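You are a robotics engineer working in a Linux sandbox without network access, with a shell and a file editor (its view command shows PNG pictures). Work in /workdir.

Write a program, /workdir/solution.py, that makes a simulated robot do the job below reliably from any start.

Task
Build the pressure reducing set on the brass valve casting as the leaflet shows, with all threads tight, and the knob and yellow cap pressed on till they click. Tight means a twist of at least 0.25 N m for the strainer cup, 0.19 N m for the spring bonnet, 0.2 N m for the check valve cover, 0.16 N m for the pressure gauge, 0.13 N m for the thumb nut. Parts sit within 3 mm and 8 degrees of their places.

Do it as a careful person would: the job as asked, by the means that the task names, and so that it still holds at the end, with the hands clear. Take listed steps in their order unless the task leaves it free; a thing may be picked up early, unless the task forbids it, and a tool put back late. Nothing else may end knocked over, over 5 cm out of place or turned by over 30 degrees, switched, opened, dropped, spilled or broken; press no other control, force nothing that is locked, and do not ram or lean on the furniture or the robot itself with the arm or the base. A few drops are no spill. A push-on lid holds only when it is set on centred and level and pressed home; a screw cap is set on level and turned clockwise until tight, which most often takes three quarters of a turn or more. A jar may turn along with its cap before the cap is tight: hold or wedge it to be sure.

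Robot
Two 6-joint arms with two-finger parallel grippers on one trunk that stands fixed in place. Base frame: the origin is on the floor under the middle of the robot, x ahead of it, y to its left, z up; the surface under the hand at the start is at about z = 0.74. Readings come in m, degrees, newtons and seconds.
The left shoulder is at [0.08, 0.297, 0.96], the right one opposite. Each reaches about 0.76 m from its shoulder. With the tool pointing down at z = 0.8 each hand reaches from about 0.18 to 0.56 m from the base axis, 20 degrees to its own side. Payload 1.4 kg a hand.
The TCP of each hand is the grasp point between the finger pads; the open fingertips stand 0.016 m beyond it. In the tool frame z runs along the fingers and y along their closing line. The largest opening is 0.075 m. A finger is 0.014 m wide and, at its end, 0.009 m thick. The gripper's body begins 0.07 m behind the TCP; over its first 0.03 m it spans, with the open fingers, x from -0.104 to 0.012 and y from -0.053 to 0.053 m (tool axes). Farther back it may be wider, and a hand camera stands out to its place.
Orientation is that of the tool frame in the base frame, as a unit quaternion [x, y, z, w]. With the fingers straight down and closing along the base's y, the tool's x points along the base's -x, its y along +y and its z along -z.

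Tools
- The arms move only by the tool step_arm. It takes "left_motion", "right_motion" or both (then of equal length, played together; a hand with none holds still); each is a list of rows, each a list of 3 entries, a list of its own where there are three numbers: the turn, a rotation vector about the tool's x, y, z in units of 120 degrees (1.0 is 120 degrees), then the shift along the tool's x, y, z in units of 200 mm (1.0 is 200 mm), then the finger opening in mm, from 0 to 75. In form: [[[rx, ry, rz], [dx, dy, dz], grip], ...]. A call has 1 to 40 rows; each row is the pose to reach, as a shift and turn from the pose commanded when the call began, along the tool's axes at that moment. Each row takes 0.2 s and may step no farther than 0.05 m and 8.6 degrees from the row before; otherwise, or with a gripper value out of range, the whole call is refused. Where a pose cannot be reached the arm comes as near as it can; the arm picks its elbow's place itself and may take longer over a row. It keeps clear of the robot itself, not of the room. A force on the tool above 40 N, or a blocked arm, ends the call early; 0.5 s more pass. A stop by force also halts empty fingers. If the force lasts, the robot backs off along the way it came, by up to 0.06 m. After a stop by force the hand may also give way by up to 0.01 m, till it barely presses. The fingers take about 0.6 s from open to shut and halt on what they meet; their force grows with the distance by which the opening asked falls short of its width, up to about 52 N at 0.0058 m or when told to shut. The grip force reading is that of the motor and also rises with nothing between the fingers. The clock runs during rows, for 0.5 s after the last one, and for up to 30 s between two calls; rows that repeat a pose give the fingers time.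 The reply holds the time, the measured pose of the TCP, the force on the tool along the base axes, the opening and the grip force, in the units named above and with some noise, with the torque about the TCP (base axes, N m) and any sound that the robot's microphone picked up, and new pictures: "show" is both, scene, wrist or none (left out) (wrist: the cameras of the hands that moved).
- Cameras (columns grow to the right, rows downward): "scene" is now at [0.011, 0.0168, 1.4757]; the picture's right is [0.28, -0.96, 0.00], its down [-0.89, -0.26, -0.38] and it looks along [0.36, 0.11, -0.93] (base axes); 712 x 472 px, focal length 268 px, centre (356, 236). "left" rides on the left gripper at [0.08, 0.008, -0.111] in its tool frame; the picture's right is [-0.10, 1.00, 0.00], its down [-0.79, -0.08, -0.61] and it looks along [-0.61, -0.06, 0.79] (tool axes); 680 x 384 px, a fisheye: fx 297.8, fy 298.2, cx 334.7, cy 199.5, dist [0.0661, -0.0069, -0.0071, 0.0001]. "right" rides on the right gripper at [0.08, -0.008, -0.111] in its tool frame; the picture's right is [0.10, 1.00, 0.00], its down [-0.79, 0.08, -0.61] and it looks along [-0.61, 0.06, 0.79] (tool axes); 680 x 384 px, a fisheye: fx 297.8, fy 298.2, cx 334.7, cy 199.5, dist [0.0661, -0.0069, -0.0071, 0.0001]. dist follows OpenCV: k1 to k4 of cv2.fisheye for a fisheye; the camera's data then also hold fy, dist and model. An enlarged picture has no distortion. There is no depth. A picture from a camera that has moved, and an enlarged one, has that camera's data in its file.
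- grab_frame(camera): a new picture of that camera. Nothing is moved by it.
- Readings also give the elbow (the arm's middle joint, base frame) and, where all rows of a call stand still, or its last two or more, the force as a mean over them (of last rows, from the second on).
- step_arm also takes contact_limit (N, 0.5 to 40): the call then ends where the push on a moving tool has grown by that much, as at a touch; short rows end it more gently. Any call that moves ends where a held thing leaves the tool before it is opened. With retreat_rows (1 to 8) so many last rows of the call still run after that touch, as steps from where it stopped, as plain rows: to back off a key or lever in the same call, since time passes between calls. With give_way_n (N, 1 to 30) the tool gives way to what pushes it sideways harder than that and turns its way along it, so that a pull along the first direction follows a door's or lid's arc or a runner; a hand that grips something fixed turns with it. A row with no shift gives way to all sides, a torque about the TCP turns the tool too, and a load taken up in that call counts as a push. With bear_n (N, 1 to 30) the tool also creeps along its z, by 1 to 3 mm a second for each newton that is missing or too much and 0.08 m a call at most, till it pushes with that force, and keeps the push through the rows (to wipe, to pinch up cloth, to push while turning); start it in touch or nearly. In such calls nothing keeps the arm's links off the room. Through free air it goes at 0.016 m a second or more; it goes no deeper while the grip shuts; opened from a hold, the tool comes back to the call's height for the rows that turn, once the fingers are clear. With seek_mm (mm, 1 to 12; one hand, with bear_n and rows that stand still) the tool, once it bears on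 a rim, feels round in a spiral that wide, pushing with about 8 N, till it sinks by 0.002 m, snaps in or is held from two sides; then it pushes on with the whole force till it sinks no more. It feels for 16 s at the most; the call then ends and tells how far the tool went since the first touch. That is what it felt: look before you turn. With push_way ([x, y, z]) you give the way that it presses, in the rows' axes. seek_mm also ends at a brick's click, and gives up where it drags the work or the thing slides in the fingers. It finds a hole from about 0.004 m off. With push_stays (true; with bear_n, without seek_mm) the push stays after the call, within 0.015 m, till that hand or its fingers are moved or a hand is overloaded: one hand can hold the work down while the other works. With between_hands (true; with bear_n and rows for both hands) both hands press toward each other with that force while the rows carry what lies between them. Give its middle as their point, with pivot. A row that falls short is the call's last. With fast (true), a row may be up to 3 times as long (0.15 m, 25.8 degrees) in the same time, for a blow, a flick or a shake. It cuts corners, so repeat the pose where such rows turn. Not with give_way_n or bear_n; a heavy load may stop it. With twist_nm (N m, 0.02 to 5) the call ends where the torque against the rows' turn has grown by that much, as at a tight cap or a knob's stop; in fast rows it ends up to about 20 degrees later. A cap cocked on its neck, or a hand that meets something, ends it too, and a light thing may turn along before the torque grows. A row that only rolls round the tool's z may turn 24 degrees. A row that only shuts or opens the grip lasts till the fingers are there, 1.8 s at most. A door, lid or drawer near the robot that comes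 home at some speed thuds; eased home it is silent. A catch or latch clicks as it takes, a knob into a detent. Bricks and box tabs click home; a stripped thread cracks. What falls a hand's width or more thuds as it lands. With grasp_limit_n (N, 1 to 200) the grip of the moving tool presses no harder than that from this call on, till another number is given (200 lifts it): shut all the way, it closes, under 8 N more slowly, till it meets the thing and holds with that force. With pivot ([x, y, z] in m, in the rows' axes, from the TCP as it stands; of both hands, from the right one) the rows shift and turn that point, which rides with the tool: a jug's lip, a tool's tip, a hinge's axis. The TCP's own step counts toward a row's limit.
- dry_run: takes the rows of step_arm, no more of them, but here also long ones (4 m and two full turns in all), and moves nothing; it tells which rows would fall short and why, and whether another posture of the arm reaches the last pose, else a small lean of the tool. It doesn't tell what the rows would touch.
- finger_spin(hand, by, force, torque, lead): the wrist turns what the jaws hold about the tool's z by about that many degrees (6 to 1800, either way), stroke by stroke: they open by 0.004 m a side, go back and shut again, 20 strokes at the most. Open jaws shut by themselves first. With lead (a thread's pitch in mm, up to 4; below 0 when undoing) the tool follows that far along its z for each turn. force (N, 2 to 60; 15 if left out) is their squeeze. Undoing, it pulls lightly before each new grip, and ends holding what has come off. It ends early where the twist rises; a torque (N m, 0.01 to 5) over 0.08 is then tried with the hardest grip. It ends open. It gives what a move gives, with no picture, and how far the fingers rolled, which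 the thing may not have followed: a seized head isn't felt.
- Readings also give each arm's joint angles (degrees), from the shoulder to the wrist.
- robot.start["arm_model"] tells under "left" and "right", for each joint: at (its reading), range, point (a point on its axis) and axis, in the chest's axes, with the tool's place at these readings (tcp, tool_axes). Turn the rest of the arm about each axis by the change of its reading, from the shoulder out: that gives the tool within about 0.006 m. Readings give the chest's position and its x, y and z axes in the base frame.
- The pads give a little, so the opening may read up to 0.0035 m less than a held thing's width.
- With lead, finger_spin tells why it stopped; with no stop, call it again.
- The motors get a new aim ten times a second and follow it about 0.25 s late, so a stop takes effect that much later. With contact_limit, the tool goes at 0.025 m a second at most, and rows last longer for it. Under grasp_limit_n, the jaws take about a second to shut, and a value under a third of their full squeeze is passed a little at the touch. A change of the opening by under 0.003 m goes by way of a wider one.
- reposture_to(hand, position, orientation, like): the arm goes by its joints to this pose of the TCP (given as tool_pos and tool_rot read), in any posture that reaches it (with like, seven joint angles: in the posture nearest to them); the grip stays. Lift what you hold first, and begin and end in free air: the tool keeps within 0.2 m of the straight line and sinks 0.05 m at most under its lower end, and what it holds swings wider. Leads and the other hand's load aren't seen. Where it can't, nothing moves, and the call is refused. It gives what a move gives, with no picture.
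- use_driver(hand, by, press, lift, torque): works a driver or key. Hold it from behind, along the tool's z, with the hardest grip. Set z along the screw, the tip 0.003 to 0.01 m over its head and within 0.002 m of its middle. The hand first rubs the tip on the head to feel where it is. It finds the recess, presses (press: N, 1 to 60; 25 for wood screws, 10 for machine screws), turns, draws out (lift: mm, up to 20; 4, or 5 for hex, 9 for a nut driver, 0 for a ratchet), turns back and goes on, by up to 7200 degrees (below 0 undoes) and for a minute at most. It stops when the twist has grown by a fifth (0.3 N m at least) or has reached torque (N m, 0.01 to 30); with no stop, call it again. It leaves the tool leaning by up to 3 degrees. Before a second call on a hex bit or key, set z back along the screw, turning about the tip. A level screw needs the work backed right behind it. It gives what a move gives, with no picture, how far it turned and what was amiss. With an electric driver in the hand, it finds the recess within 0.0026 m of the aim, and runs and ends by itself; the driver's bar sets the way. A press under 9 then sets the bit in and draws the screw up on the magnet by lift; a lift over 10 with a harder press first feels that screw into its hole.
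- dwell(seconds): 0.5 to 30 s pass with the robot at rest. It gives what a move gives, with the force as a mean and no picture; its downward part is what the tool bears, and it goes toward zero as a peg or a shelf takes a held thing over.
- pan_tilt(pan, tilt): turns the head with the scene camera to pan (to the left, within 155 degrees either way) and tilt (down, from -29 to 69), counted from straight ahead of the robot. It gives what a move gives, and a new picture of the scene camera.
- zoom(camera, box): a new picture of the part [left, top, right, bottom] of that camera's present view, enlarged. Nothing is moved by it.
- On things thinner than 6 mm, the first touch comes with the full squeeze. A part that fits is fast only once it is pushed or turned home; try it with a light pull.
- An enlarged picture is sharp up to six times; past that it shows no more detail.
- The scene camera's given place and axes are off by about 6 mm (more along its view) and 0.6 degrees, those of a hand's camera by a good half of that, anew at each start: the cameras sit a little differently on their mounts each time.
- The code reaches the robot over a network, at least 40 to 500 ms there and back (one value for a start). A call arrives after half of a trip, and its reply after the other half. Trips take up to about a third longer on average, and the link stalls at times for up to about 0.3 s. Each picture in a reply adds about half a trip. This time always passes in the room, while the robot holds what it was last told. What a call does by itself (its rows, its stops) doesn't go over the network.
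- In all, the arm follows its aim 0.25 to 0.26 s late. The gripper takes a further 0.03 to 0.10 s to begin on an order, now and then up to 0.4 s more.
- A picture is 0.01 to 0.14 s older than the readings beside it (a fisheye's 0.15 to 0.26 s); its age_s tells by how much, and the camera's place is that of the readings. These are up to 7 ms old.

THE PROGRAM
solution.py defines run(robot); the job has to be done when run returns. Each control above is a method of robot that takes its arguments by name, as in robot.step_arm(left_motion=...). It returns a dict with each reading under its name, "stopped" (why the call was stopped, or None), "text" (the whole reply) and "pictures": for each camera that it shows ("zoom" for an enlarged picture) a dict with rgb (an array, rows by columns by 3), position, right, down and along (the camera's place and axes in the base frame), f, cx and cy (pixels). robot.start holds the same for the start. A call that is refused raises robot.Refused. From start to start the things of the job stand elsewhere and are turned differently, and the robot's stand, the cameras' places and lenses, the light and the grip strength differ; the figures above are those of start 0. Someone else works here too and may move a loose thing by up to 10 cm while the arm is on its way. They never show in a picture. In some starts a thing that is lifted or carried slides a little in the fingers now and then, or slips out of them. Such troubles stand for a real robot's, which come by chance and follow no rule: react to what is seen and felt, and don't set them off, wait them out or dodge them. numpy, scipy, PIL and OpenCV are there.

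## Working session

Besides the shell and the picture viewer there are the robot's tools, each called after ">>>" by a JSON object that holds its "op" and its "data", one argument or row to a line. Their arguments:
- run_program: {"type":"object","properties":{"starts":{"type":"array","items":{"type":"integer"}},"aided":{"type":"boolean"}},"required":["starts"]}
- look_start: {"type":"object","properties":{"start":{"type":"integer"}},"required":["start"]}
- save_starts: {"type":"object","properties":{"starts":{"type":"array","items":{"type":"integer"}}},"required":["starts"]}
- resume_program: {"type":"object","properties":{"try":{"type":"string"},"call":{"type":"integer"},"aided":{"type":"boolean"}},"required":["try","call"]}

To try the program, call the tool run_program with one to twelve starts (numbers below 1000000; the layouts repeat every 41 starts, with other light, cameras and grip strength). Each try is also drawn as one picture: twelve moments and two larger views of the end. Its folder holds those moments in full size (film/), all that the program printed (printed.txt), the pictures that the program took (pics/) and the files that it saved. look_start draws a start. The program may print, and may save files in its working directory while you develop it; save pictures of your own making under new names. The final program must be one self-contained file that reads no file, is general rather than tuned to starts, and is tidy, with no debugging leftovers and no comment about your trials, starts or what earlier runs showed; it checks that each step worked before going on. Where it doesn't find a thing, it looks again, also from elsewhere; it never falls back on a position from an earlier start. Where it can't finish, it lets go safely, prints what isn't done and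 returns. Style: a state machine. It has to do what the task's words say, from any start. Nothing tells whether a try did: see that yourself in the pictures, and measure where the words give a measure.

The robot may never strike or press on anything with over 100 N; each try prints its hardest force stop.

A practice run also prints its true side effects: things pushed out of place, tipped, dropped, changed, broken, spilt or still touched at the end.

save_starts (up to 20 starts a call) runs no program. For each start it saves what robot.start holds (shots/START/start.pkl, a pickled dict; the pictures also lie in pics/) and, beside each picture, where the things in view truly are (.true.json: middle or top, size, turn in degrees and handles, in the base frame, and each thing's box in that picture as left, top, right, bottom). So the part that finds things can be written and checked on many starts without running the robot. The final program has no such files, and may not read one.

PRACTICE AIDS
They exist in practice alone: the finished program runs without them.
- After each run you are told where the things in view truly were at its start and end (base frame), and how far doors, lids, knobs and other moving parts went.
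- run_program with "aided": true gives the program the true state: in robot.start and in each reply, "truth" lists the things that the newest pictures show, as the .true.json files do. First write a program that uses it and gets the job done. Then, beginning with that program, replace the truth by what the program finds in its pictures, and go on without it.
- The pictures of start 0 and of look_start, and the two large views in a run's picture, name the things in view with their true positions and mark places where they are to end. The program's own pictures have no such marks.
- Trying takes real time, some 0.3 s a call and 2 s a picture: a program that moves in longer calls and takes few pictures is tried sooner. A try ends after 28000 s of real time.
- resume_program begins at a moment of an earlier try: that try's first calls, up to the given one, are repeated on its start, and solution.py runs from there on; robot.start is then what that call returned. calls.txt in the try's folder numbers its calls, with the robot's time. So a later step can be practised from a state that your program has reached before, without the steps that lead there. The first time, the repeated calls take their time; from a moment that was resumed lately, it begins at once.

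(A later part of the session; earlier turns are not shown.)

```bash
cd /workdir && cat src/j_scene.py src/k_hands.py src/l_fit.py
```

```text
# ---------------------------------------------------------------- where things are

class Scene:
    """What is known of the things on the bench."""

    def __init__(self, rig):
        self.rig, self.loose, self.fitted, self.casting = rig, {}, {}, None
        board = rig.board
        self.floor = board.floor(rig.mat.grid).astype(np.float32)
        self.pegs = [peg.carried(board.centre, rot_z(board.yaw)) for peg in PEGS]
        on_board = board.outside(rig.mat.grid)
        on_mat = cv2.morphologyEx((rig.mat.weight > 0).astype(np.uint8), cv2.MORPH_CLOSE, np.ones((9, 9)))
        self.flat = (on_board < -3 * MM) | ((on_board > 3 * MM) & (on_mat > 0))

    def built(self):
        return [part.carried(self.casting.p, self.casting.R) for part in self.fitted.values()]

    def solids(self, without=None):
        pegs = self.pegs
        if without in self.loose and KINDS[without].round:
            pegs = [peg for peg in pegs if norm((peg.middle - self.loose[without].p)[:2]) > 4 * MM]
        return [self.casting, *self.built(), *pegs, *[p for name, p in self.loose.items() if name != without]]

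    def terrain(self, without=None):
        return Terrain(self.floor, self.solids(without))

    def free_spots(self, terrain):
        """For each hand, the best places to put a part down: (cost, point)."""
        level, free = (cv2.distanceTransform(mask.astype(np.uint8), cv2.DIST_L2, 3)[::8, ::8].ravel() * MM
                       for mask in (self.flat, ~grow(terrain.things > 0, 3) & (self.floor < BOARD_Z + MM)))
        points = np.c_[self.rig.mat.grid[::8, ::8, :2].reshape(-1, 2), self.floor[::8, ::8].ravel()]
        cost = (np.interp(level, [0.012, 0.025, 0.04], [30, 3, 0]) + np.interp(free, [0.025, 0.045, 0.08], [30, 3, 0])
                + np.interp(points[:, 0], [0.2, 0.3], [4, 0]))
        reach = {hand: norm((points - base_of(hand))[:, :2]) for hand in SIDE}
        cost += np.interp(reach["right"], [0.44, 0.48, 0.52], [0, 2, 12])
        spots = {}
        for hand in SIDE:
            total = cost + np.interp(reach[hand], [0.2, 0.26, 0.43, 0.48, 0.53], [30, 0, 0, 2, 30])
            spots[hand] = []
            while len(spots[hand]) < 8 and total.min() < 25:
                best = points[total.argmin()]
                spots[hand].append((total.min(), best))
                total = np.where(norm(points - best) < 0.035, np.inf, total)
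        return spots

    def settled(self, kind, part, quarters):
        """Where a part that was let go will come to rest."""
        axis = (UP, unit(part.axis * [1, 1, 0]), -UP)[quarters]
        R = rot_between(part.axis, axis) @ part.R
        rested = Solid(kind.shape, part.middle - R @ part.local(part.middle), R)
        rested.p[2] += self.floor[cells_of(rested.middle)] - rested.skin(1.5 * MM)[0][:, 2].min()
        return rested

    def look_at(self, arm, kind):
        part = self.loose[kind.name]
        _, located = self.rig.hand_view(arm.hand)
        view = self.rig.hand_zoom(arm.hand, part.middle, part.size + 12 * MM)
        others = fingers_at(*arm.pose, arm.width)
        found, share = refine(part, [view], [0.004, 0.004, 0.0002], [0, 0, 0] if kind.round else [0.02, 0.02, 0.05],
                              (5, 3, 2, 1, 0.6), others)
        self.seen = (view, found, share, located, (found.p - part.p) / MM)
        self.loose[kind.name] = found
        return found


# ---------------------------------------------------------------- taking and putting down

HOME = {"left": np.array([0.30, 0.36, 0.97]), "right": np.array([0.30, -0.38, 0.97])}
NEAR_BODY = 0.33


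class Handling:
    """Carries parts about the bench; the part in a hand is kept in that hand's tool frame."""

    def __init__(self, rig, scene):
        self.rig, self.scene = rig, scene
        self.arm = self.kind = self.held = None
        self.width = 0.0

    # ---- moving

    def carried(self):
        return self.held.carried(*self.arm.pose)

    def bulk(self, arm):
        cloud = gripper_cloud(0, int(max(arm.width, arm.grip) / 5 + 1) * 5)[::3]
        return np.r_[cloud, self.held.skin(4 * MM)[0]] if self.held and arm is self.arm else cloud

    def travel(self, arm, p, R, grip=None):
        """Rises, crosses above everything in the way, and comes down to a pose."""
        terrain, cloud, (start_p, start_R) = self.scene.terrain(), self.bulk(arm), arm.pose
        level = min(start_p[2], p[2])
        for _ in range(5):
            first = arm.solve_near(at_height(start_p, max(start_p[2], level)), start_R)
            last = arm.solve_near(at_height(p, max(p[2], level)), R)
            crossing = np.linspace(first, last, int(np.abs(last - first).max() / (6 * DEG)) + 2)
            poses = [arm.model.pose(q, arm.play) for q in crossing]
            need = terrain.overlap(placed(cloud, *map(np.array, zip(*poses))), 16 * MM)
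            if need.max() < 0:
                break
            level = max(pose[0][2] + lift for pose, lift in zip(poses, need) if lift >= 0) + 4 * MM
        path = [arm.solve_near(at_height(start_p, z), start_R) for z in np.arange(start_p[2], level, 0.025)[1:]]
        path += [first, last] if level > start_p[2] else [last]
        self.follow(arm, path, fast=True, grip=grip)
        if level > p[2]:
            heights = np.linspace(level, p[2], int((level - p[2]) / 0.03) + 2)[1:]
            self.follow(arm, [arm.solve_near(at_height(p, z), R) for z in heights])

    def follow(self, arm, path, **options):
        """Follows a path through free air."""
        reply = arm.play_path(path, **options)
        if "left the tool" in (reply["stopped"] or "") and not (self.held and arm is self.arm):
            done = np.argmin(norm(np.array(path) - arm.q))
            reply = arm.play_path(path[done:], **options)
        if reply["stopped"]:
            raise Trouble(f"the {arm.hand} arm was stopped: {reply['stopped']}")
        if np.abs(arm.q - path[-1]).max() > 4 * DEG:
            raise Trouble(f"the {arm.hand} arm fell short")

    def shift(self, arm, p, R, step=0.02):
        self.follow(arm, arm.line(p, R, step))

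    def retire(self, hand):
        arm = self.rig.arms[hand]
        if norm(arm.pose[0][:2] - HOME[hand][:2]) > 0.06 and arm.pose[0][1] * SIDE[hand] < HOME[hand][1] * SIDE[hand]:
            self.travel(arm, HOME[hand], tool_turn(0))

    def make_way(self, hand, point):
        """Sends the other arm home if it is near where this hand is going."""
        other = "left" if hand == "right" else "right"
        there = self.rig.arms[other].pose[0]
        if norm((there - point)[:2]) < 0.36 or there[1] * SIDE[other] < 0.15:
            self.retire(other)

    def reachable(self, stances):
        """Those of the stances that the arm reaches, clear of the robot's own body."""
        refused = []
        for stance in stances:
            arm, p, R = stance.arm, stance.p, stance.R
            if any(other.arm is arm and norm(p - other.p) < 0.03 and norm(rotvec(R @ other.R.T)) < 14 * DEG
                   for other in refused):
                continue
            try:
                postures = [arm.solve_near(p + UP * 0.07, R), arm.solve(p + UP * 0.01, R), arm.solve(p, R)]
            except Trouble:
                continue
            if p[0] < NEAR_BODY:
                self.make_way(arm.hand, p)
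            if p[0] >= NEAR_BODY or arm.clears_body(postures):
                yield stance
            else:
                refused.append(stance)

    # ---- planning

    def final_grasp(self, kind):
        """A grasp by which the right hand can fit the part, if there is one as it stands."""
        part = self.scene.loose[kind.name]
        if part.axis[2] < np.cos(6 * DEG):
            return None
        search = GraspSearch(kind, part, self.scene.terrain(kind.name))
        return next(self.reachable(best_first(search.at_lean([self.rig.arms["right"]], 0.0, True), 7)), None)

    def plan_transfer(self, kind):
        """A grasp that leaves the part better to take: more upright, freer or nearer.

        Gives the grasp and how many quarter turns from upright the part is then to rest.
        """
        part, terrain = self.scene.loose[kind.name], self.scene.terrain(kind.name)
        search, spots = GraspSearch(kind, part, terrain), self.scene.free_spots(terrain)
        steady = (5 if kind.name == "pressure gauge" else 10) * DEG
        for quarters in range(round(angle_between(part.axis, UP) / (np.pi / 2)) + 1):
            nodes, hopeless = [], set()
            for lean in np.arange(-180, 180, 6) * DEG:
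                pitch, rest = rest_pitch(lean, quarters)
                if rest <= steady:
                    nodes.append((rest / (4 * DEG) + abs(pitch) / (12 * DEG),
                                  partial(search.at_lean, self.rig.arms.values(), lean)))
            for grasp in self.reachable(g for g in best_first(nodes, 22) if (g.arm, g.lean) not in hopeless):
                held = part.relative(grasp.p, grasp.R)
                if next(best_first(places(grasp.arm, held, grasp.width, quarters, terrain, spots)), None):
                    return grasp, quarters
                hopeless.add((grasp.arm, grasp.lean))
        raise Trouble(f"no way was found to take the {kind.name}")

    # ---- doing

    def pick(self, kind, grasp, force):
        arm, part, p, R = grasp.arm, self.scene.loose[kind.name], grasp.p, grasp.R
        self.make_way(arm.hand, p)
        above = max(part.skin(3 * MM)[0][:, 2].max() + FINGERTIP - p[2], 0)
        self.travel(arm, p + UP * (above + 22 * MM), R, grip=grasp.opening)
        found = self.scene.look_at(arm, kind)
        if kind.round:
            found = Solid(found.shape, found.p, rot_between(part.axis, found.axis) @ part.R)
        p, R = found.at(part.local(p)), found.R @ part.R.T @ R
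        arm.creep(arm.solve_near(p + UP * (above + 6 * MM), R))
        if above > 8 * MM:
            self.shift(arm, p + UP * 6 * MM, R, 0.012)
        arm.approach(p + UP * 2.5 * MM, R, 1.0 * MM)
        arm.creep(arm.solve(p, R))
        self.miss = (arm.pose[0] - p) @ R / MM
        arm.stay(grip=0, grasp_limit_n=force)
        self.arm, self.kind, self.width = arm, kind, grasp.width
        self.held = found.relative(*arm.pose)
        self.held.p[1] -= self.held.at(found.local(p))[1]
        del self.scene.loose[kind.name]
        self.follow(arm, [arm.solve_near(p + UP * z, R) for z in (0.008, 0.018, 0.03)])

    def look_at_held(self):
        arm, (p, R) = self.arm, self.arm.pose
        part = self.carried()
        view = self.rig.hand_zoom(arm.hand, part.middle, part.size + 8 * MM)
        part, share = refine(part, [view], np.array([2, 0.3, 1.5]) * MM, [0.01, 0.06, 0.01],
                             (3, 2, 1, 0.6, 0.4), fingers_at(p, R, arm.width), R)
        self.held = part.relative(p, R)
        return view, share

    def put_down(self, quarters):
        arm, kind, terrain = self.arm, self.kind, self.scene.terrain()
        options = places(arm, self.held, self.width, quarters, terrain, self.scene.free_spots(terrain))
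        place = next(self.reachable(best_first(options)), None)
        if not place:
            raise Trouble(f"no place was found for the {kind.name}")
        self.make_way(arm.hand, place.p)
        self.travel(arm, place.p + UP * 0.025, place.R)
        self.rig.hand_view(arm.hand)
        self.shift(arm, place.p + UP * 5 * MM, place.R)
        arm.move(place.p - UP * 5 * MM, place.R, step=0.004, contact_limit=5)
        part = self.carried()
        arm.stay(grip=min(self.width + 12, OPEN))
        self.held = None
        self.scene.loose[kind.name] = self.scene.settled(kind, part, quarters)
        p, R = arm.pose
        rise = max(part.skin(3 * MM)[0][:, 2].max() + FINGERTIP - p[2], 0) + 0.02
        self.follow(arm, [arm.solve_near(p + UP * z, R) for z in np.linspace(0, rise, 5)[1:]])


# ---------------------------------------------------------------- fitting parts to the casting

PITCH = 1.5 * MM
YAW_STEP = 5 * DEG


class Site:
    """A part's place on the casting, and the room that a hand has there."""

    def __init__(self, scene, kind):
        self.scene, self.kind = scene, kind
        casting, built = scene.casting, dict(zip(scene.fitted, scene.built()))
        stack = [name for name in built if KINDS[name].port == kind.port]
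        self.top = max([kind.mouth] + [KINDS[name].seat + KINDS[name].height for name in stack])
        pieces = [piece.carried(casting.p, casting.R) for piece in CASTING.pieces
                  if abs(piece.middle[0] - kind.port) > 4 * MM or piece.size > 0.1]
        self.around = Terrain(scene.floor, [*pieces, *[built[name] for name in built if name not in stack],
                                            *[part for name, part in scene.loose.items() if name != kind.name]])

    def at(self, z):
        return self.scene.casting.at([self.kind.port, 0, z])

    def turn_for(self, held, yaw):
        """The tool's turn that stands the held part upright, and a lever along the casting."""
        R = tool_turn(yaw)
        R = rot_between(R @ held.axis, UP) @ R
        if self.kind.round:
            return R
        return rot_z(azimuth(-self.scene.casting.R[:, 0]) - azimuth(R @ held.R[:, 0])) @ R

    def plan(self, arm, held, width):
        """Gives the cost and yaw of the best stance, and how far the tool can turn from there."""
        kind = self.kind
        yaws = np.arange(-np.pi, np.pi, YAW_STEP) if kind.round else np.zeros(1)
        R = np.array([self.turn_for(held, yaw) for yaw in yaws])
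        p = self.at(kind.seat if kind.fix else kind.start) - R @ held.p
        cloud = gripper_cloud(round(width), round(width) + 8)
        room = strain(arm, p, R)
        for k in np.flatnonzero(np.isfinite(room)):
            room[k] += self.around.crowding(placed(cloud, p[k], R[k]))
        cost = room + np.minimum(strain(arm, p + UP * (self.top - kind.start + 0.01), R), 8)
        cost += 3 * blocked_view(self.around, arm, p + UP * 0.03, R, self.at(kind.mouth + 4 * MM))
        free = room < max(4.5, room.min() + 2)
        back, on = (np.array([np.argmin(np.r_[np.roll(free, -k)[::way][1:46] if way > 0 else
                                              np.roll(free, -k)[:-46:-1], False]) for k in range(len(yaws))])
                    for way in (1, -1))
        if kind.fix == "screw":
            cost += 40 / (back + on + 1) + 3 * np.exp(-on / 12)
        best = cost.argmin()
        return cost[best], yaws[best], -on[best] * YAW_STEP, back[best] * YAW_STEP


class Fitting:
    """Sets the part that the right hand holds in its place and makes it fast."""

    def __init__(self, hands):
        self.hands, self.rig, self.scene = hands, hands.rig, hands.scene
        self.arm, self.kind = hands.arm, hands.kind
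        self.site = Site(self.scene, self.kind)
        cost, self.yaw, self.on, self.back = self.site.plan(self.arm, hands.held, hands.width)
        if not np.isfinite(cost):
            raise Trouble(f"there is no room to fit the {self.kind.name}")
        self.R = self.site.turn_for(hands.held, self.yaw)
        self.offset = hands.held.p
        self.clicked = False

    def pose(self, z, turn=0.0):
        """The tool's pose with the part's foot at this height."""
        R = rot_z(turn) @ self.R
        return self.site.at(z) - R @ self.offset, R

    def foot(self):
        p, R = self.arm.pose
        return (p + R @ self.offset)[2] - TABLE_Z

    def look(self):
        """Finds the hand, the part in it and the port anew."""
        hands, scene = self.hands, self.scene
        self.rig.hand_view("right")
        hands.look_at_held()
        view = self.rig.hand_zoom("right", self.site.at(self.kind.mouth), 0.07)
        others = [*fingers_at(*self.arm.pose, self.arm.width), hands.carried(), *scene.built()]
        scene.casting, share = refine(scene.casting, [view], [0.003, 0.003, 0.0002], [0, 0, 0.01],
                                      (3, 2, 1, 0.6, 0.4), others)
        self.R, self.offset = self.site.turn_for(hands.held, self.yaw), hands.held.p
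        return view, share

    def bring(self):
        self.hands.make_way("right", self.site.at(0))
        self.hands.travel(self.arm, *self.pose(self.site.top + 16 * MM))

    def line_up(self, z, lead):
        """Comes down to just above a height, with the part over the port's middle."""
        for _ in range(3):
            for above in np.arange(lead, 1.9 * MM, -2.5 * MM):
                self.arm.creep(self.arm.solve_near(*self.pose(z + above)))
            if norm((self.arm.pose[0] - self.pose(z)[0])[:2]) < 1.1 * MM:
                break

    def sink(self, z):
        """Lowers the part in stages too short to press hard; tells whether it got there."""
        while self.foot() > z + 2 * MM:
            was = self.foot()
            goal = max(z - 1 * MM, was - 9 * MM)
            self.note(self.arm.move(*self.pose(goal), step=0.003))
            trace("sink", self, self.arm.reply)
            if was - self.foot() < 0.45 * (was - goal):
                return False
        return True

    def note(self, reply):
        self.clicked |= "snap" in str(reply.get("heard"))

    def entered(self):
        return self.foot() < self.kind.start + min(0.4 * (self.kind.mouth - self.kind.start), 3 * MM)

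    def enter(self):
        kind, top = self.kind, self.site.top
        self.line_up(top, 9.5 * MM)
        if top > kind.mouth + 10 * MM and self.sink(kind.mouth + 10 * MM):
            self.line_up(kind.mouth, 7 * MM)
        trace("lined up", self)
        self.sink(kind.start)
        if not self.entered():
            self.note(self.arm.stay(3, bear_n=8, seek_mm=8))
            trace("seek", self, self.arm.reply)
        return self.entered()

    def stroke(self, first, last, z, step=8 * DEG, **options):
        turns = np.linspace(first, last, int(abs(last - first) / step) + 2)[1:]
        return self.arm.play_path([self.arm.solve(*self.pose(z, turn)) for turn in turns], **options)

    def regrip(self, turn, z):
        self.arm.stay(grip=self.hands.width + 8)
        self.stroke(turn, self.back, z, 16 * DEG, fast=True)
        self.arm.approach(*self.pose(z, self.back), 1.0 * MM)
        self.arm.stay(grip=0, grasp_limit_n=200)

    def turned(self):
        turn = azimuth((self.arm.pose[1] @ self.R.T)[:, 0])
        middle = (self.on + self.back) / 2
        return middle + wrap(turn - middle)

    def let_go(self):
        kind, arm, hands = self.kind, self.arm, self.hands
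        arm.relax()
        if not kind.fix and self.foot() < kind.start - 2 * MM:
            p, R = arm.pose
            arm.creep(arm.solve(p + UP * (kind.start - self.foot()), R))
        arm.stay(2, grip=hands.width + 7)
        hands.held = None
        p, R = arm.pose
        clear = TABLE_Z + max(kind.start + kind.height, self.site.top) + FINGERTIP
        heights = np.linspace(p[2], max(clear, p[2]) + 0.02, 7)[1:]
        hands.follow(arm, [arm.solve_near(at_height(p, z), R) for z in heights])
```

```bash
cd /workdir && cat dev/h.py dev/x_asm.py dev/fake.py dev/dl.py dev/p6.py dev/go6.sh dev/p0.py dev/p2.py
```

```text
# ---- dev harness
import pickle, time, sys, io, os, json, traceback
np.set_printoptions(precision=2,suppress=True,linewidth=220)
class Counted:
    def __init__(self,robot,n=0): self.__dict__.update(r=robot,n=n,start=robot.start,Refused=robot.Refused,last=robot.start,t=robot.start.get('t',0),truth={},f=open('CALLS.pkl','wb'),rig=None)
    def __getattr__(self,k):
        f=getattr(self.r,k)
        def g(**kw):
            rep=f(**kw); self.n+=1; self.last=rep; self.t=rep.get('t',self.t)
            for o in rep.get('truth') or []: self.truth[o['name']]=o
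            pickle.dump((self.n,k,kw,{a:b for a,b in rep.items() if a!='pictures'},{h:a.aim for h,a in self.rig.arms.items()} if self.rig else None),self.f); self.f.flush()
            return rep
        return g
class _P(pickle.Pickler):
    def persistent_id(self,o):
        if isinstance(o,(int,float,str,tuple,list,dict,np.ndarray)): return None
        if isinstance(o,Counted): return 'robot'
        if isinstance(o,type) and globals().get(o.__name__) is o: return 'class:'+o.__name__
        if 'KINDS' in globals():
            for k,v in KINDS.items():
                if o is v: return 'kind:'+k
                if o is v.shape: return 'shape:'+k
            if o is CASTING: return 'class:CASTING'
class _U(pickle.Unpickler):
    def persistent_load(self,k): return self.robot if k=='robot' else (KINDS[k[5:]] if k.startswith('kind:') else SHAPES[k[6:]] if k.startswith('shape:') else globals()[k[6:]])
    def find_class(self,m,n):
        return globals()[n] if n in globals() and isinstance(globals()[n],type) else super().find_class(m,n)
def stash(robot,obj,tag=''):
    with open(f'st_{robot.n}.pkl','wb') as f: _P(f).dump(obj)
    print(f'[stash {robot.n} t={robot.t:.0f} {tag}]')
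def unstash(robot,folder,n):
    with open(f'/workdir/runs/{folder}/st_{n}.pkl','rb') as f:
        u=_U(f); u.robot=robot; robot.n=n; return u.load()
def keep(name,v):
    cv2.imwrite(name+'.png',v.rgb[:,:,::-1])
    json.dump(dict(position=v.p.tolist(),right=v.R[:,0].tolist(),down=v.R[:,1].tolist(),along=v.R[:,2].tolist(),f=v.f[0],fy=v.f[1],cx=v.centre[0],cy=v.centre[1],**({} if v.dist is None else dict(dist=v.dist.tolist(),model='fisheye'))),open(name+'.json','w'))
START=int(os.getcwd().split('start')[-1]) if 'start' in os.getcwd() else int(os.environ.get('START',1))
_out=open('OUT.txt','w',buffering=1); _print=print
def print(*a): _print(*a,file=_out)
LOG=[]
def log(tag,v,so,arm):
    tag=f'{len(LOG):02d}_'+tag.replace(' ','_'); keep(tag,v); LOG.append((tag,so.p,so.R,*arm.pose,arm.width)); pickle.dump(LOG,open('LOG.pkl','wb'))
def setup(robot):
    if 'fake' in os.getcwd():
        rig,T,off,tiles=unstash(robot,'012_start1',38)
        for a in rig.arms.values(): a.aim=None; a.reply=robot.start
    else:
        rig=Rig(robot); robot.rig=rig; tiles=rig.survey(); T=dict(robot.truth)
        for h in SIDE: rig.calibrate(h); Handling(rig,None); rig.arms[h].play_path([rig.arms[h].solve(HOME[h],tool_turn(0))],fast=True)
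        off=at_height(rig.board.to_world([-.038,.140,0])-T['cup seal']['centre'],0)
    sc=Scene(rig); sc.off=off; print('off',off*1000)
    sc.loose={n:Solid(SHAPES[n],at_height(np.array(o['centre'])+off,o['foot_top_z'][0])) for n,o in T.items() if n in SHAPES}
    sc.loose['stop lever']=Solid(SHAPES['stop lever'],sc.loose['stop lever'].p-[0,.024,0],rot_z(90*DEG))
    sc.loose['pressure gauge']=Solid(SHAPES['pressure gauge'],np.array([.353,-.078,.74])+off); sc.loose['thumb nut']=Solid(SHAPES['thumb nut'],np.array([.561,-.086,.74])+off)
    c=Solid(CASTING,at_height(np.array(T['valve casting']['centre'])+off,.74),rot_z(86*DEG))
    sc.casting,share=refine(c,tiles,[.003,.003,1e-4],[0,0,.02],[3,2,1,.6])
    return Handling(rig,sc)
class Moved(Exception): pass
_look_at=Scene.look_at
def look_at(self,arm,kind):
    f=_look_at(self,arm,kind)
    if self.seen[2]<0.2:
        self.rig.robot.grab_frame(camera='scene'); o=self.rig.robot.truth[kind.name]; print('MOVED',kind.name,o['centre'],o['foot_top_z'],o['tilt'])
        self.loose[kind.name]=Solid(kind.shape,at_height(np.array(o['centre'])+self.off,o['foot_top_z'][0])); raise Moved
    return f
Scene.look_at=look_at
def pick(H,kind,g,force):
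    was=H.scene.loose[kind.name]; H.pick(kind,g,force)
    if H.arm.width<5: print('SLIPPED'); H.held=None; H.scene.loose[kind.name]=was; raise Moved
    v,so,share,ok,moved=H.scene.seen; log(f'pick {kind.name}',v,so,H.arm)
    print(f'pick {g.arm.hand} {kind.name} c {g.cost:.1f} mat {ok:d} sh {share:.2f} miss',H.miss,f'w {g.width:.1f} {H.width:.1f} {H.arm.width:.1f}')
def look_held(H):
    was=H.held; v,share=H.look_at_held(); log('held '+H.kind.name,v,H.carried(),H.arm)
    print(f'  held',H.held.p*1000,'axis',H.held.axis[:2]/DEG,f'sh {share:.2f}')
def show(H):
    """side and under views of the held part from the left camera"""
    L,A=H.rig.arms['left'],H.arm; X=np.array([0.33,-0.10,0.96]); k=H.kind
    for j,(R,el) in enumerate(((tool_turn(-10*DEG),0),(rot([55*DEG,0,0])@tool_turn(-10*DEG),0))):
        try:
            H.travel(A,X-R@H.held.middle,R)
            if j==0:
                d=heading(-90*DEG); RL=tool_turn(-90*DEG,-52.5*DEG); H.travel(L,X-0.33*d-RL@L.mount_p,RL,grip=75); H.rig.hand_view('left')
            so=H.carried(); log(f'side{j} {k.name}',H.rig.hand_zoom('left',so.middle,0.01),so,A)
        except Trouble as e: print('show',e)
    H.retire('left')
def get(H,name,force=50,look=True):
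    kind=KINDS[name]
    for _ in range(6):
        try:
            g=H.final_grasp(kind)
            if g: pick(H,kind,g,force); break
            g,q=H.plan_transfer(kind); pick(H,kind,g,25); H.put_down(q)
        except Moved: pass
    look_held(H)
    if look: show(H)

KEYS={'stopped','text','t','truth','pictures','chest position','chest axes','head pan, tilt'}|{h+'_'+k for h in SIDE for k in ('tool_pos','tool_rot','contact_force','torque','grip_width','grasp_force','joint angles','elbow')}
def snd(r): return [(k[-12:],v) for k,v in r.items() if k not in KEYS and v and not k.startswith(('stopped','left_mean','right joints'))] or ''
def trace(tag,F,r=None):
    arm=F.arm; p,R=arm.pose; d=(p+R@F.offset-F.site.at(0))*1000
    print(f'  {tag}',d.round(1),'F',arm.force,f'Tz {arm.torque[2]} w {arm.width:.1f} roll {arm.q[5]/DEG:.0f}',(r['stopped'] or '')[28:60] if r else '',snd(r) if r else '')
def true_of(F,robot,pic=False):
    kind=F.kind; v=F.rig.hand_zoom('right',F.site.at(kind.seat+kind.height/2),0.045)
    if pic: log('done '+kind.name,v,F.scene.casting,F.arm)
    T={o['name']:o for o in robot.last['truth']}; t=T.get(kind.name); c=robot.truth.get('valve casting')
    if not t: return str(list(T))
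    return f"TRUE {(np.array(t['centre'])-c['centre']-kind.port*heading((c['yaw']+.3)*DEG))[:2]*1000} z {(np.array(t['foot_top_z'])-.74)*1000} tilt {t['tilt']} yaw {t['yaw']} rel {(t['yaw']-c['yaw'])%360} c {c['centre'][:2]} {c['yaw']}"
def screw(F,robot,target):
    k=F.kind; turn=0; total=0; arm=F.arm
    for i in range(40):
        z=max(k.start-PITCH*total/2/np.pi,k.seat)
        if turn-F.on<25*DEG: F.regrip(turn,z); turn=F.turned()
        left=1030*DEG-total; slow=left<15*DEG; end=F.on if slow else max(F.on,turn-left)
        r=F.stroke(turn,end,z,step=2*DEG if slow else 7.5*DEG,twist_nm=0.17 if slow else .24,**(dict(bear_n=4) if total<90*DEG else {})); now=F.turned(); total+=turn-now
        trace(f'turn {(turn-now)/DEG:.0f} tot {total/DEG:.0f}',F,r); turn=now
        if r['stopped'] or total>1600*DEG: break
    print('      ',true_of(F,robot))
    if turn-F.on<25*DEG: F.regrip(turn,z); turn=F.turned()
    r=arm.stay(6,bear_n=22); trace('press',F,r); L=[]; t0=F.turned()
    for i in range(26):
        r=arm.twist(1.5*DEG,bear_n=22); L.append(f"{(t0-F.turned())/DEG:.1f}:{arm.torque[2]:.2f}{r.get('heard','')}")
        if arm.torque[2]>target or r.get('heard'): break
        if i%8==7: L.append('\n   '+true_of(F,robot)+'\n   ')
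    print('   ',*L); trace('tight',F,r); print('      ',true_of(F,robot))
def fit(H,robot,n,look=False,target=0):
    k=KINDS[n]; get(H,n,200,look); F=Fitting(H); print(f'  yaw {F.yaw/DEG:.0f} span {F.on/DEG:.0f} {F.back/DEG:.0f} top {F.site.top*1000:.0f}')
    F.bring()
    for attempt in range(3):
        old=F.site.at(0); v,share=F.look(); log('port '+n,v,H.scene.casting,F.arm); print('  port',(F.site.at(0)-old)*1000,f'{share:.2f} held',H.held.p*1000,H.held.axis[:2]/DEG)
        if F.enter(): break
        if k.fix=='screw': print('      ',true_of(F,robot))
        if k.fix=='screw' and F.foot()<k.mouth-.0025: break
        F.arm.move(*F.pose(F.site.top+.016),step=.008)
    if k.fix=='screw': print('      ',true_of(F,robot)); screw(F,robot,target)
    if k.fix=='click':
        for f in (9,15,22,28):
            if F.clicked: break
            r=F.arm.stay(6,bear_n=f); F.note(r); trace(f'bear {f}',F,r)
    F.let_go(); H.scene.fitted[n]=Solid(k.shape,[k.port,0,k.seat],rot_z(np.pi)); print('  ',true_of(F,robot,True),f't={robot.t:.0f} n={robot.n}')
    o=robot.truth['valve casting']
    if abs(wrap(o['yaw']*DEG-azimuth(H.scene.casting.R[:,0])))>2*DEG: H.scene.casting=Solid(CASTING,at_height(np.array(o['centre'])+H.scene.off,.74),rot_z(o['yaw']*DEG))
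"""smoke test of solution.py with a perfect, blind fake robot: fake.py FOLDER CALL"""
import sys,os,json,traceback
os.makedirs('/workdir/tmp/fake',exist_ok=True); os.chdir('/workdir/tmp/fake')
exec(compile(open('/workdir/solution.py').read(),'/workdir/solution.py','exec'))
from scipy.spatial.transform import Rotation as RR
class Fake:
    Refused=ValueError; start={}; t=0; calls=0
    def bind(self,rig):
        self.rig=rig; self.P={h:forward(h,a.q)[:2] for h,a in rig.arms.items()}; self.w={h:a.width for h,a in rig.arms.items()}
    def rep(self,**k):
        r=dict(stopped=None,text='',truth=[],t=self.t,pictures={},**k); self.calls+=1
        for h,(p,R) in self.P.items(): r.update({h+'_tool_pos':p,h+'_tool_rot':RR.from_matrix(R).as_quat(),h+'_contact_force':[0,0,0],h+'_torque':[0,0,0],h+'_grip_width':self.w[h]*MM,h+'_grasp_force':0,h+'_joint angles':[0]*7})
        return r
    def dry_run(self,**k): return {'text':'every row is in reach'}
    def step_arm(self,**k):
        for h in SIDE:
            rows=k.get(h+'_motion')
            if rows:
                assert len(rows)<=40; json.dumps(rows); a=self.rig.arms[h]; p,R,_=forward(h,a.q if a.aim is None else a.aim); t,s,g=rows[-1]; self.t+=.5+.2*len(rows)
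                self.P[h]=(p+R@np.array(s)*.2,R@rot(np.array(t)*120*DEG)); self.w[h]=g if g else 20
        json.dumps(k); return self.rep()
    def finger_spin(self,**k): return self.rep()
    def reposture_to(self,hand,position,orientation,like): json.dumps([position,orientation,like]); self.t+=.9; self.P[hand]=(np.array(position),from_quaternion(orientation)); return self.rep()
    def dwell(self,**k): return self.rep()
    def pic(self,h,key):
        r=self.rep(); self.t+=.3
        if h=='scene': v=self.rig.overview; c,C=v.p,v.R
        else: a=self.rig.arms[h]; p,R=self.P[h]; c,C=p+R@a.mount_p,R@a.mount_R
        r['pictures'][key]=dict(rgb=np.full((384,680,3),90,np.uint8),position=c,right=C[:,0],down=C[:,1],along=C[:,2],f=500,cx=340,cy=192); return r
    def grab_frame(self,camera): return self.pic(camera,camera)
    def zoom(self,camera,box): json.dumps(box); return self.pic(camera,'zoom')
Scene.look_at=globals().get('_look_at',Scene.look_at)
F=Fake(); F.start={h+'_joint angles':[0]*7 for h in SIDE}; _u=unstash
def unstash(robot,folder,n):
    o=_u(robot,folder,n); x=o[0] if isinstance(o,tuple) else o; F.bind(x if isinstance(x,Rig) else x.rig); return o
t0=time.time(); run(F); print('calls',F.calls,'sim',F.t,'cpu',time.time()-t0)
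"""dev loader: executes the src modules into one namespace"""
import glob, json, pickle, os, sys, time
os.environ.setdefault('OMP_NUM_THREADS','1'); os.environ.setdefault('OPENBLAS_NUM_THREADS','1')
for _f in sorted(glob.glob('/workdir/src/[a-y]_*.py')):
    exec(compile(open(_f).read(),_f,'exec'))
np.set_printoptions(precision=2,suppress=True,linewidth=200)
def load(path):
    p=json.load(open(path[:-4]+'.json')); p['rgb']=cv2.imread(path)[:,:,::-1].copy(); return View(p)
def survey_dir(s):
    return '/workdir/runs/005_start1' if s==1 else (f'/workdir/runs/006_start{s}' if 2<=s<=9 else f'/workdir/runs/007_start{s}')
def tiles(s): return [load(f) for f in sorted(glob.glob(survey_dir(s)+'/pics/*zoom.png'))[:12]]
def truth(s): return {o['name']:o for o in json.load(open(f'/workdir/shots/{s}/pics/000_scene.true.json'))['things']}
def save(name,im): cv2.imwrite('/workdir/tmp/'+name+'.png',np.ascontiguousarray(np.clip(im,0,255).astype(np.uint8)[...,::-1] if im.ndim==3 else np.clip(im,0,255).astype(np.uint8)))
def crop(view,centre,half,size=300,pts=None,label=None):
    c=view.project(np.array(centre)); k=size/(2*half*view.scale(np.array(centre)))
    M=np.array([[k,0,size/2-k*c[0]],[0,k,size/2-k*c[1]]]); im=cv2.warpAffine(view.rgb,M,(size,size),flags=cv2.INTER_CUBIC)
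    if pts is not None:
        for u in np.clip((view.project(pts)-c)*k+size/2,-99,9999): cv2.circle(im,(int(u[0]*16),int(u[1]*16)),10,(255,0,255),-1,cv2.LINE_AA,4)
    if label: cv2.putText(im,label,(2,12),0,0.4,(255,255,0),1)
    return im
def sheet(ims,cols):
    ims=list(ims)+[ims[0]*0]*(-len(ims)%cols); return np.vstack([np.hstack(ims[i:i+cols]) for i in range(0,len(ims),cols)])
def best_tile(T,X): return max(T,key=lambda v:np.min(np.minimum(v.project(np.array(X)),v.size-v.project(np.array(X)))))
def plot(series,w=330,h=250,title=''):
    im=np.full((h,w,3),255,np.uint8); A=np.concatenate([np.c_[x,y] for x,y in series]); lo,hi=A.min(0),A.max(0); hi=hi+1e-9
    f=lambda x,y:np.c_[30+(np.asarray(x)-lo[0])/(hi[0]-lo[0])*(w-40),h-20-(np.asarray(y)-lo[1])/(hi[1]-lo[1])*(h-40)].astype(np.int32)
    cv2.polylines(im,[f([lo[0],hi[0]],[0,0]),f([0,0],[lo[1],hi[1]])],False,(200,200,200))
    for k,(x,y) in enumerate(series):
        c=[(200,0,0),(0,0,220),(0,150,0),(200,0,200),(0,150,150),(0,0,0)][k%6]; cv2.polylines(im,[f(x,y)],False,c,1,cv2.LINE_AA)
        for u in f(x,y): cv2.circle(im,tuple(map(int,u)),2,c,-1)
    for t,u in ((f'{hi[1]:.2f} {title}',(2,12)),(f'{lo[1]:.2f}',(2,h-22)),(f'{lo[0]:.2f}',(25,h-5)),(f'{hi[0]:.2f}',(w-45,h-5))): cv2.putText(im,t,u,0,0.4,(0,0,0),1)
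    return im
def use(n): exec(compile(open(f'/workdir/dev/{n}.py').read().split("\nif __name__")[0],n,'exec'),globals())
exec(open("/workdir/dev/dl.py").read()); use("p2")
def detect(s):
    v,T,b,tr=plan(s); t=time.time(); E=Evidence(v,b); t1=time.time()
    lf=E.find_leaflet()
    if lf: E.claim(lf)
    E.blank(b.to_local(E.ground)[...,0]>0.33)
    c=E.find_casting(); E.claim(c.solid); F={}
    for n,so in SOCKETS.items():
        F[n]=E.confirm(so.carried(b.centre,rot_z(b.yaw))); E.claim(F[n].solid)
    for p in PEGS: E.claim(p.carried(b.centre,rot_z(b.yaw)))
    t2=time.time(); F.update(E.find([k for n,k in KINDS.items() if n not in F])); t3=time.time()
    pickle.dump({n:(f.solid.p,f.solid.R,f.quality,f.shown) for n,f in {**F,'casting':c}.items()},open(f'/workdir/tmp/det{s}.pkl','wb')); o=tr['valve casting']
    print(f'== {s} t {t1-t:.1f} {t2-t1:.1f} {t3-t2:.1f} leaflet',lf and lf.p[:2],'casting',(c.solid.p-o['centre'])[:2]*1000,f"{wrap(azimuth(c.solid.R[:,0])-o['yaw']*DEG)/DEG:.1f}",[round(f.quality,2) for f in E.fits])
    L=[]; ims=[]
    for n,k in KINDS.items():
        if n not in F: L.append(f'\n   MISSING {n}\n'); ims.append(np.zeros((110,110,3),np.uint8)); continue
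        f=F[n]; so=f.solid; tilt=angle_between(so.axis,UP)/DEG; o=tr.get(n); bad=''
        if o:
            d=(so.at(UP*k.height/2) if k.round else so.middle)-o['centre']; dt=tilt-o['tilt']
            if norm(d[:2])>6.5*MM or abs(dt)>6: bad=f" !{n} d {d*1000} tilt {tilt:.0f}/{o['tilt']}"
        elif tilt>1: bad=f' !{n} tilt {tilt:.0f}'
        L.append(f'{f.quality*100:.0f}'+(f'({f.shown:.1f})' if f.shown<.85 else '')+bad)
        w=best_tile(T,so.middle); ims.append(crop(w,so.middle,max(so.size*1.15,.02),110,so.edges(w.p,3*MM)[0] if bad or not o else None,f'{s} {f.quality:.2f}'))
    print('  ',*L); return ims
if __name__=='__main__':
    ims=[]
    for s in map(int,sys.argv[2:]): ims+=detect(s)
    save(sys.argv[1],sheet(ims,17))
rm -f tmp/m.png tmp/n.png; (python3 dev/p6.py m 0 1 2 3 4 5 6 7 8 9 > tmp/a.txt 2>&1 &  python3 dev/p6.py n 10 11 12 13 14 15 16 17 18 19 > tmp/b.txt 2>&1; wait); cat tmp/a.txt tmp/b.txt | sed 's/np.float[0-9]*//g; s/leaflet.*\] -*[0-9.]* \[/[/' | grep -v '^$'
exec(open('/workdir/dev/dl.py').read())
def survey(s):
    f=f'/workdir/tmp/sv{s}.pkl'; T=tiles(s)
    if not os.path.exists(f):
        b,rise,tilt=fit_board(T); pickle.dump((b.centre,b.yaw,rise,tilt),open(f,'wb'))
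    c,yaw,rise,tilt=pickle.load(open(f,'rb')); b=Board(c,yaw); T=[v.posed(v.p+UP*rise,tilt@v.R) for v in T]
    tr=truth(s); off=at_height(b.to_world([-.038,.140,0])-tr['cup seal']['centre'],0)
    for o in tr.values(): o['centre']=np.array(o['centre'])+off
    return T,b,tr
if __name__=='__main__':
    ims=[]
    names=[n for n in KINDS if n not in('pressure gauge','thumb nut')]
    for s in (0,3,4,5,7,8,9,10,13,14,15,19):
        T,b,tr=survey(s)
        for n in names:
            X=tr.get(n,tr['cup seal'])['centre']; ims.append(crop(best_tile(T,X),X,.04 if KINDS[n].height>.035 or 'lever' in n else .028,130,None,str(s)))
    save('m',sheet(ims,len(names)))
exec(open("/workdir/dev/dl.py").read()); use("p0")
LOW=np.array([*MAP_ORIGIN,0]); HIGH=LOW+np.array([*MAP_SHAPE,0])*MM
def plan(s):
    T,b,tr=survey(s); f=f'/workdir/tmp/pl{s}.pkl'
    if not os.path.exists(f):
        c,yaw,rise,tilt=pickle.load(open(f'/workdir/tmp/sv{s}.pkl','rb')); w=load(sorted(glob.glob(survey_dir(s)+'/pics/*scene.png'))[1]); w=w.posed(w.p+UP*rise,tilt@w.R)
        pickle.dump(plan_view(w,T,np.array([.19,b.centre[1]-.65,0]),np.array([.80,b.centre[1]+.34,0]),TABLE_Z,0.7*MM).__dict__,open(f,'wb'))
    v=object.__new__(View); v.__dict__=pickle.load(open(f,'rb')); return v,T,b,tr
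def rgb8(v): return np.clip(v.rgb*[70,105,85],0,255).astype(np.uint8)
if __name__=='__main__':
    ims=[]
    for s in map(int,sys.argv[1:]):
        t=time.time(); v=plan(s)[0]; print(time.time()-t); ims.append(cv2.resize(rgb8(v)[::-1,::-1],None,fx=.65,fy=.65,interpolation=cv2.INTER_AREA))
    save('m',sheet(ims,2))
```

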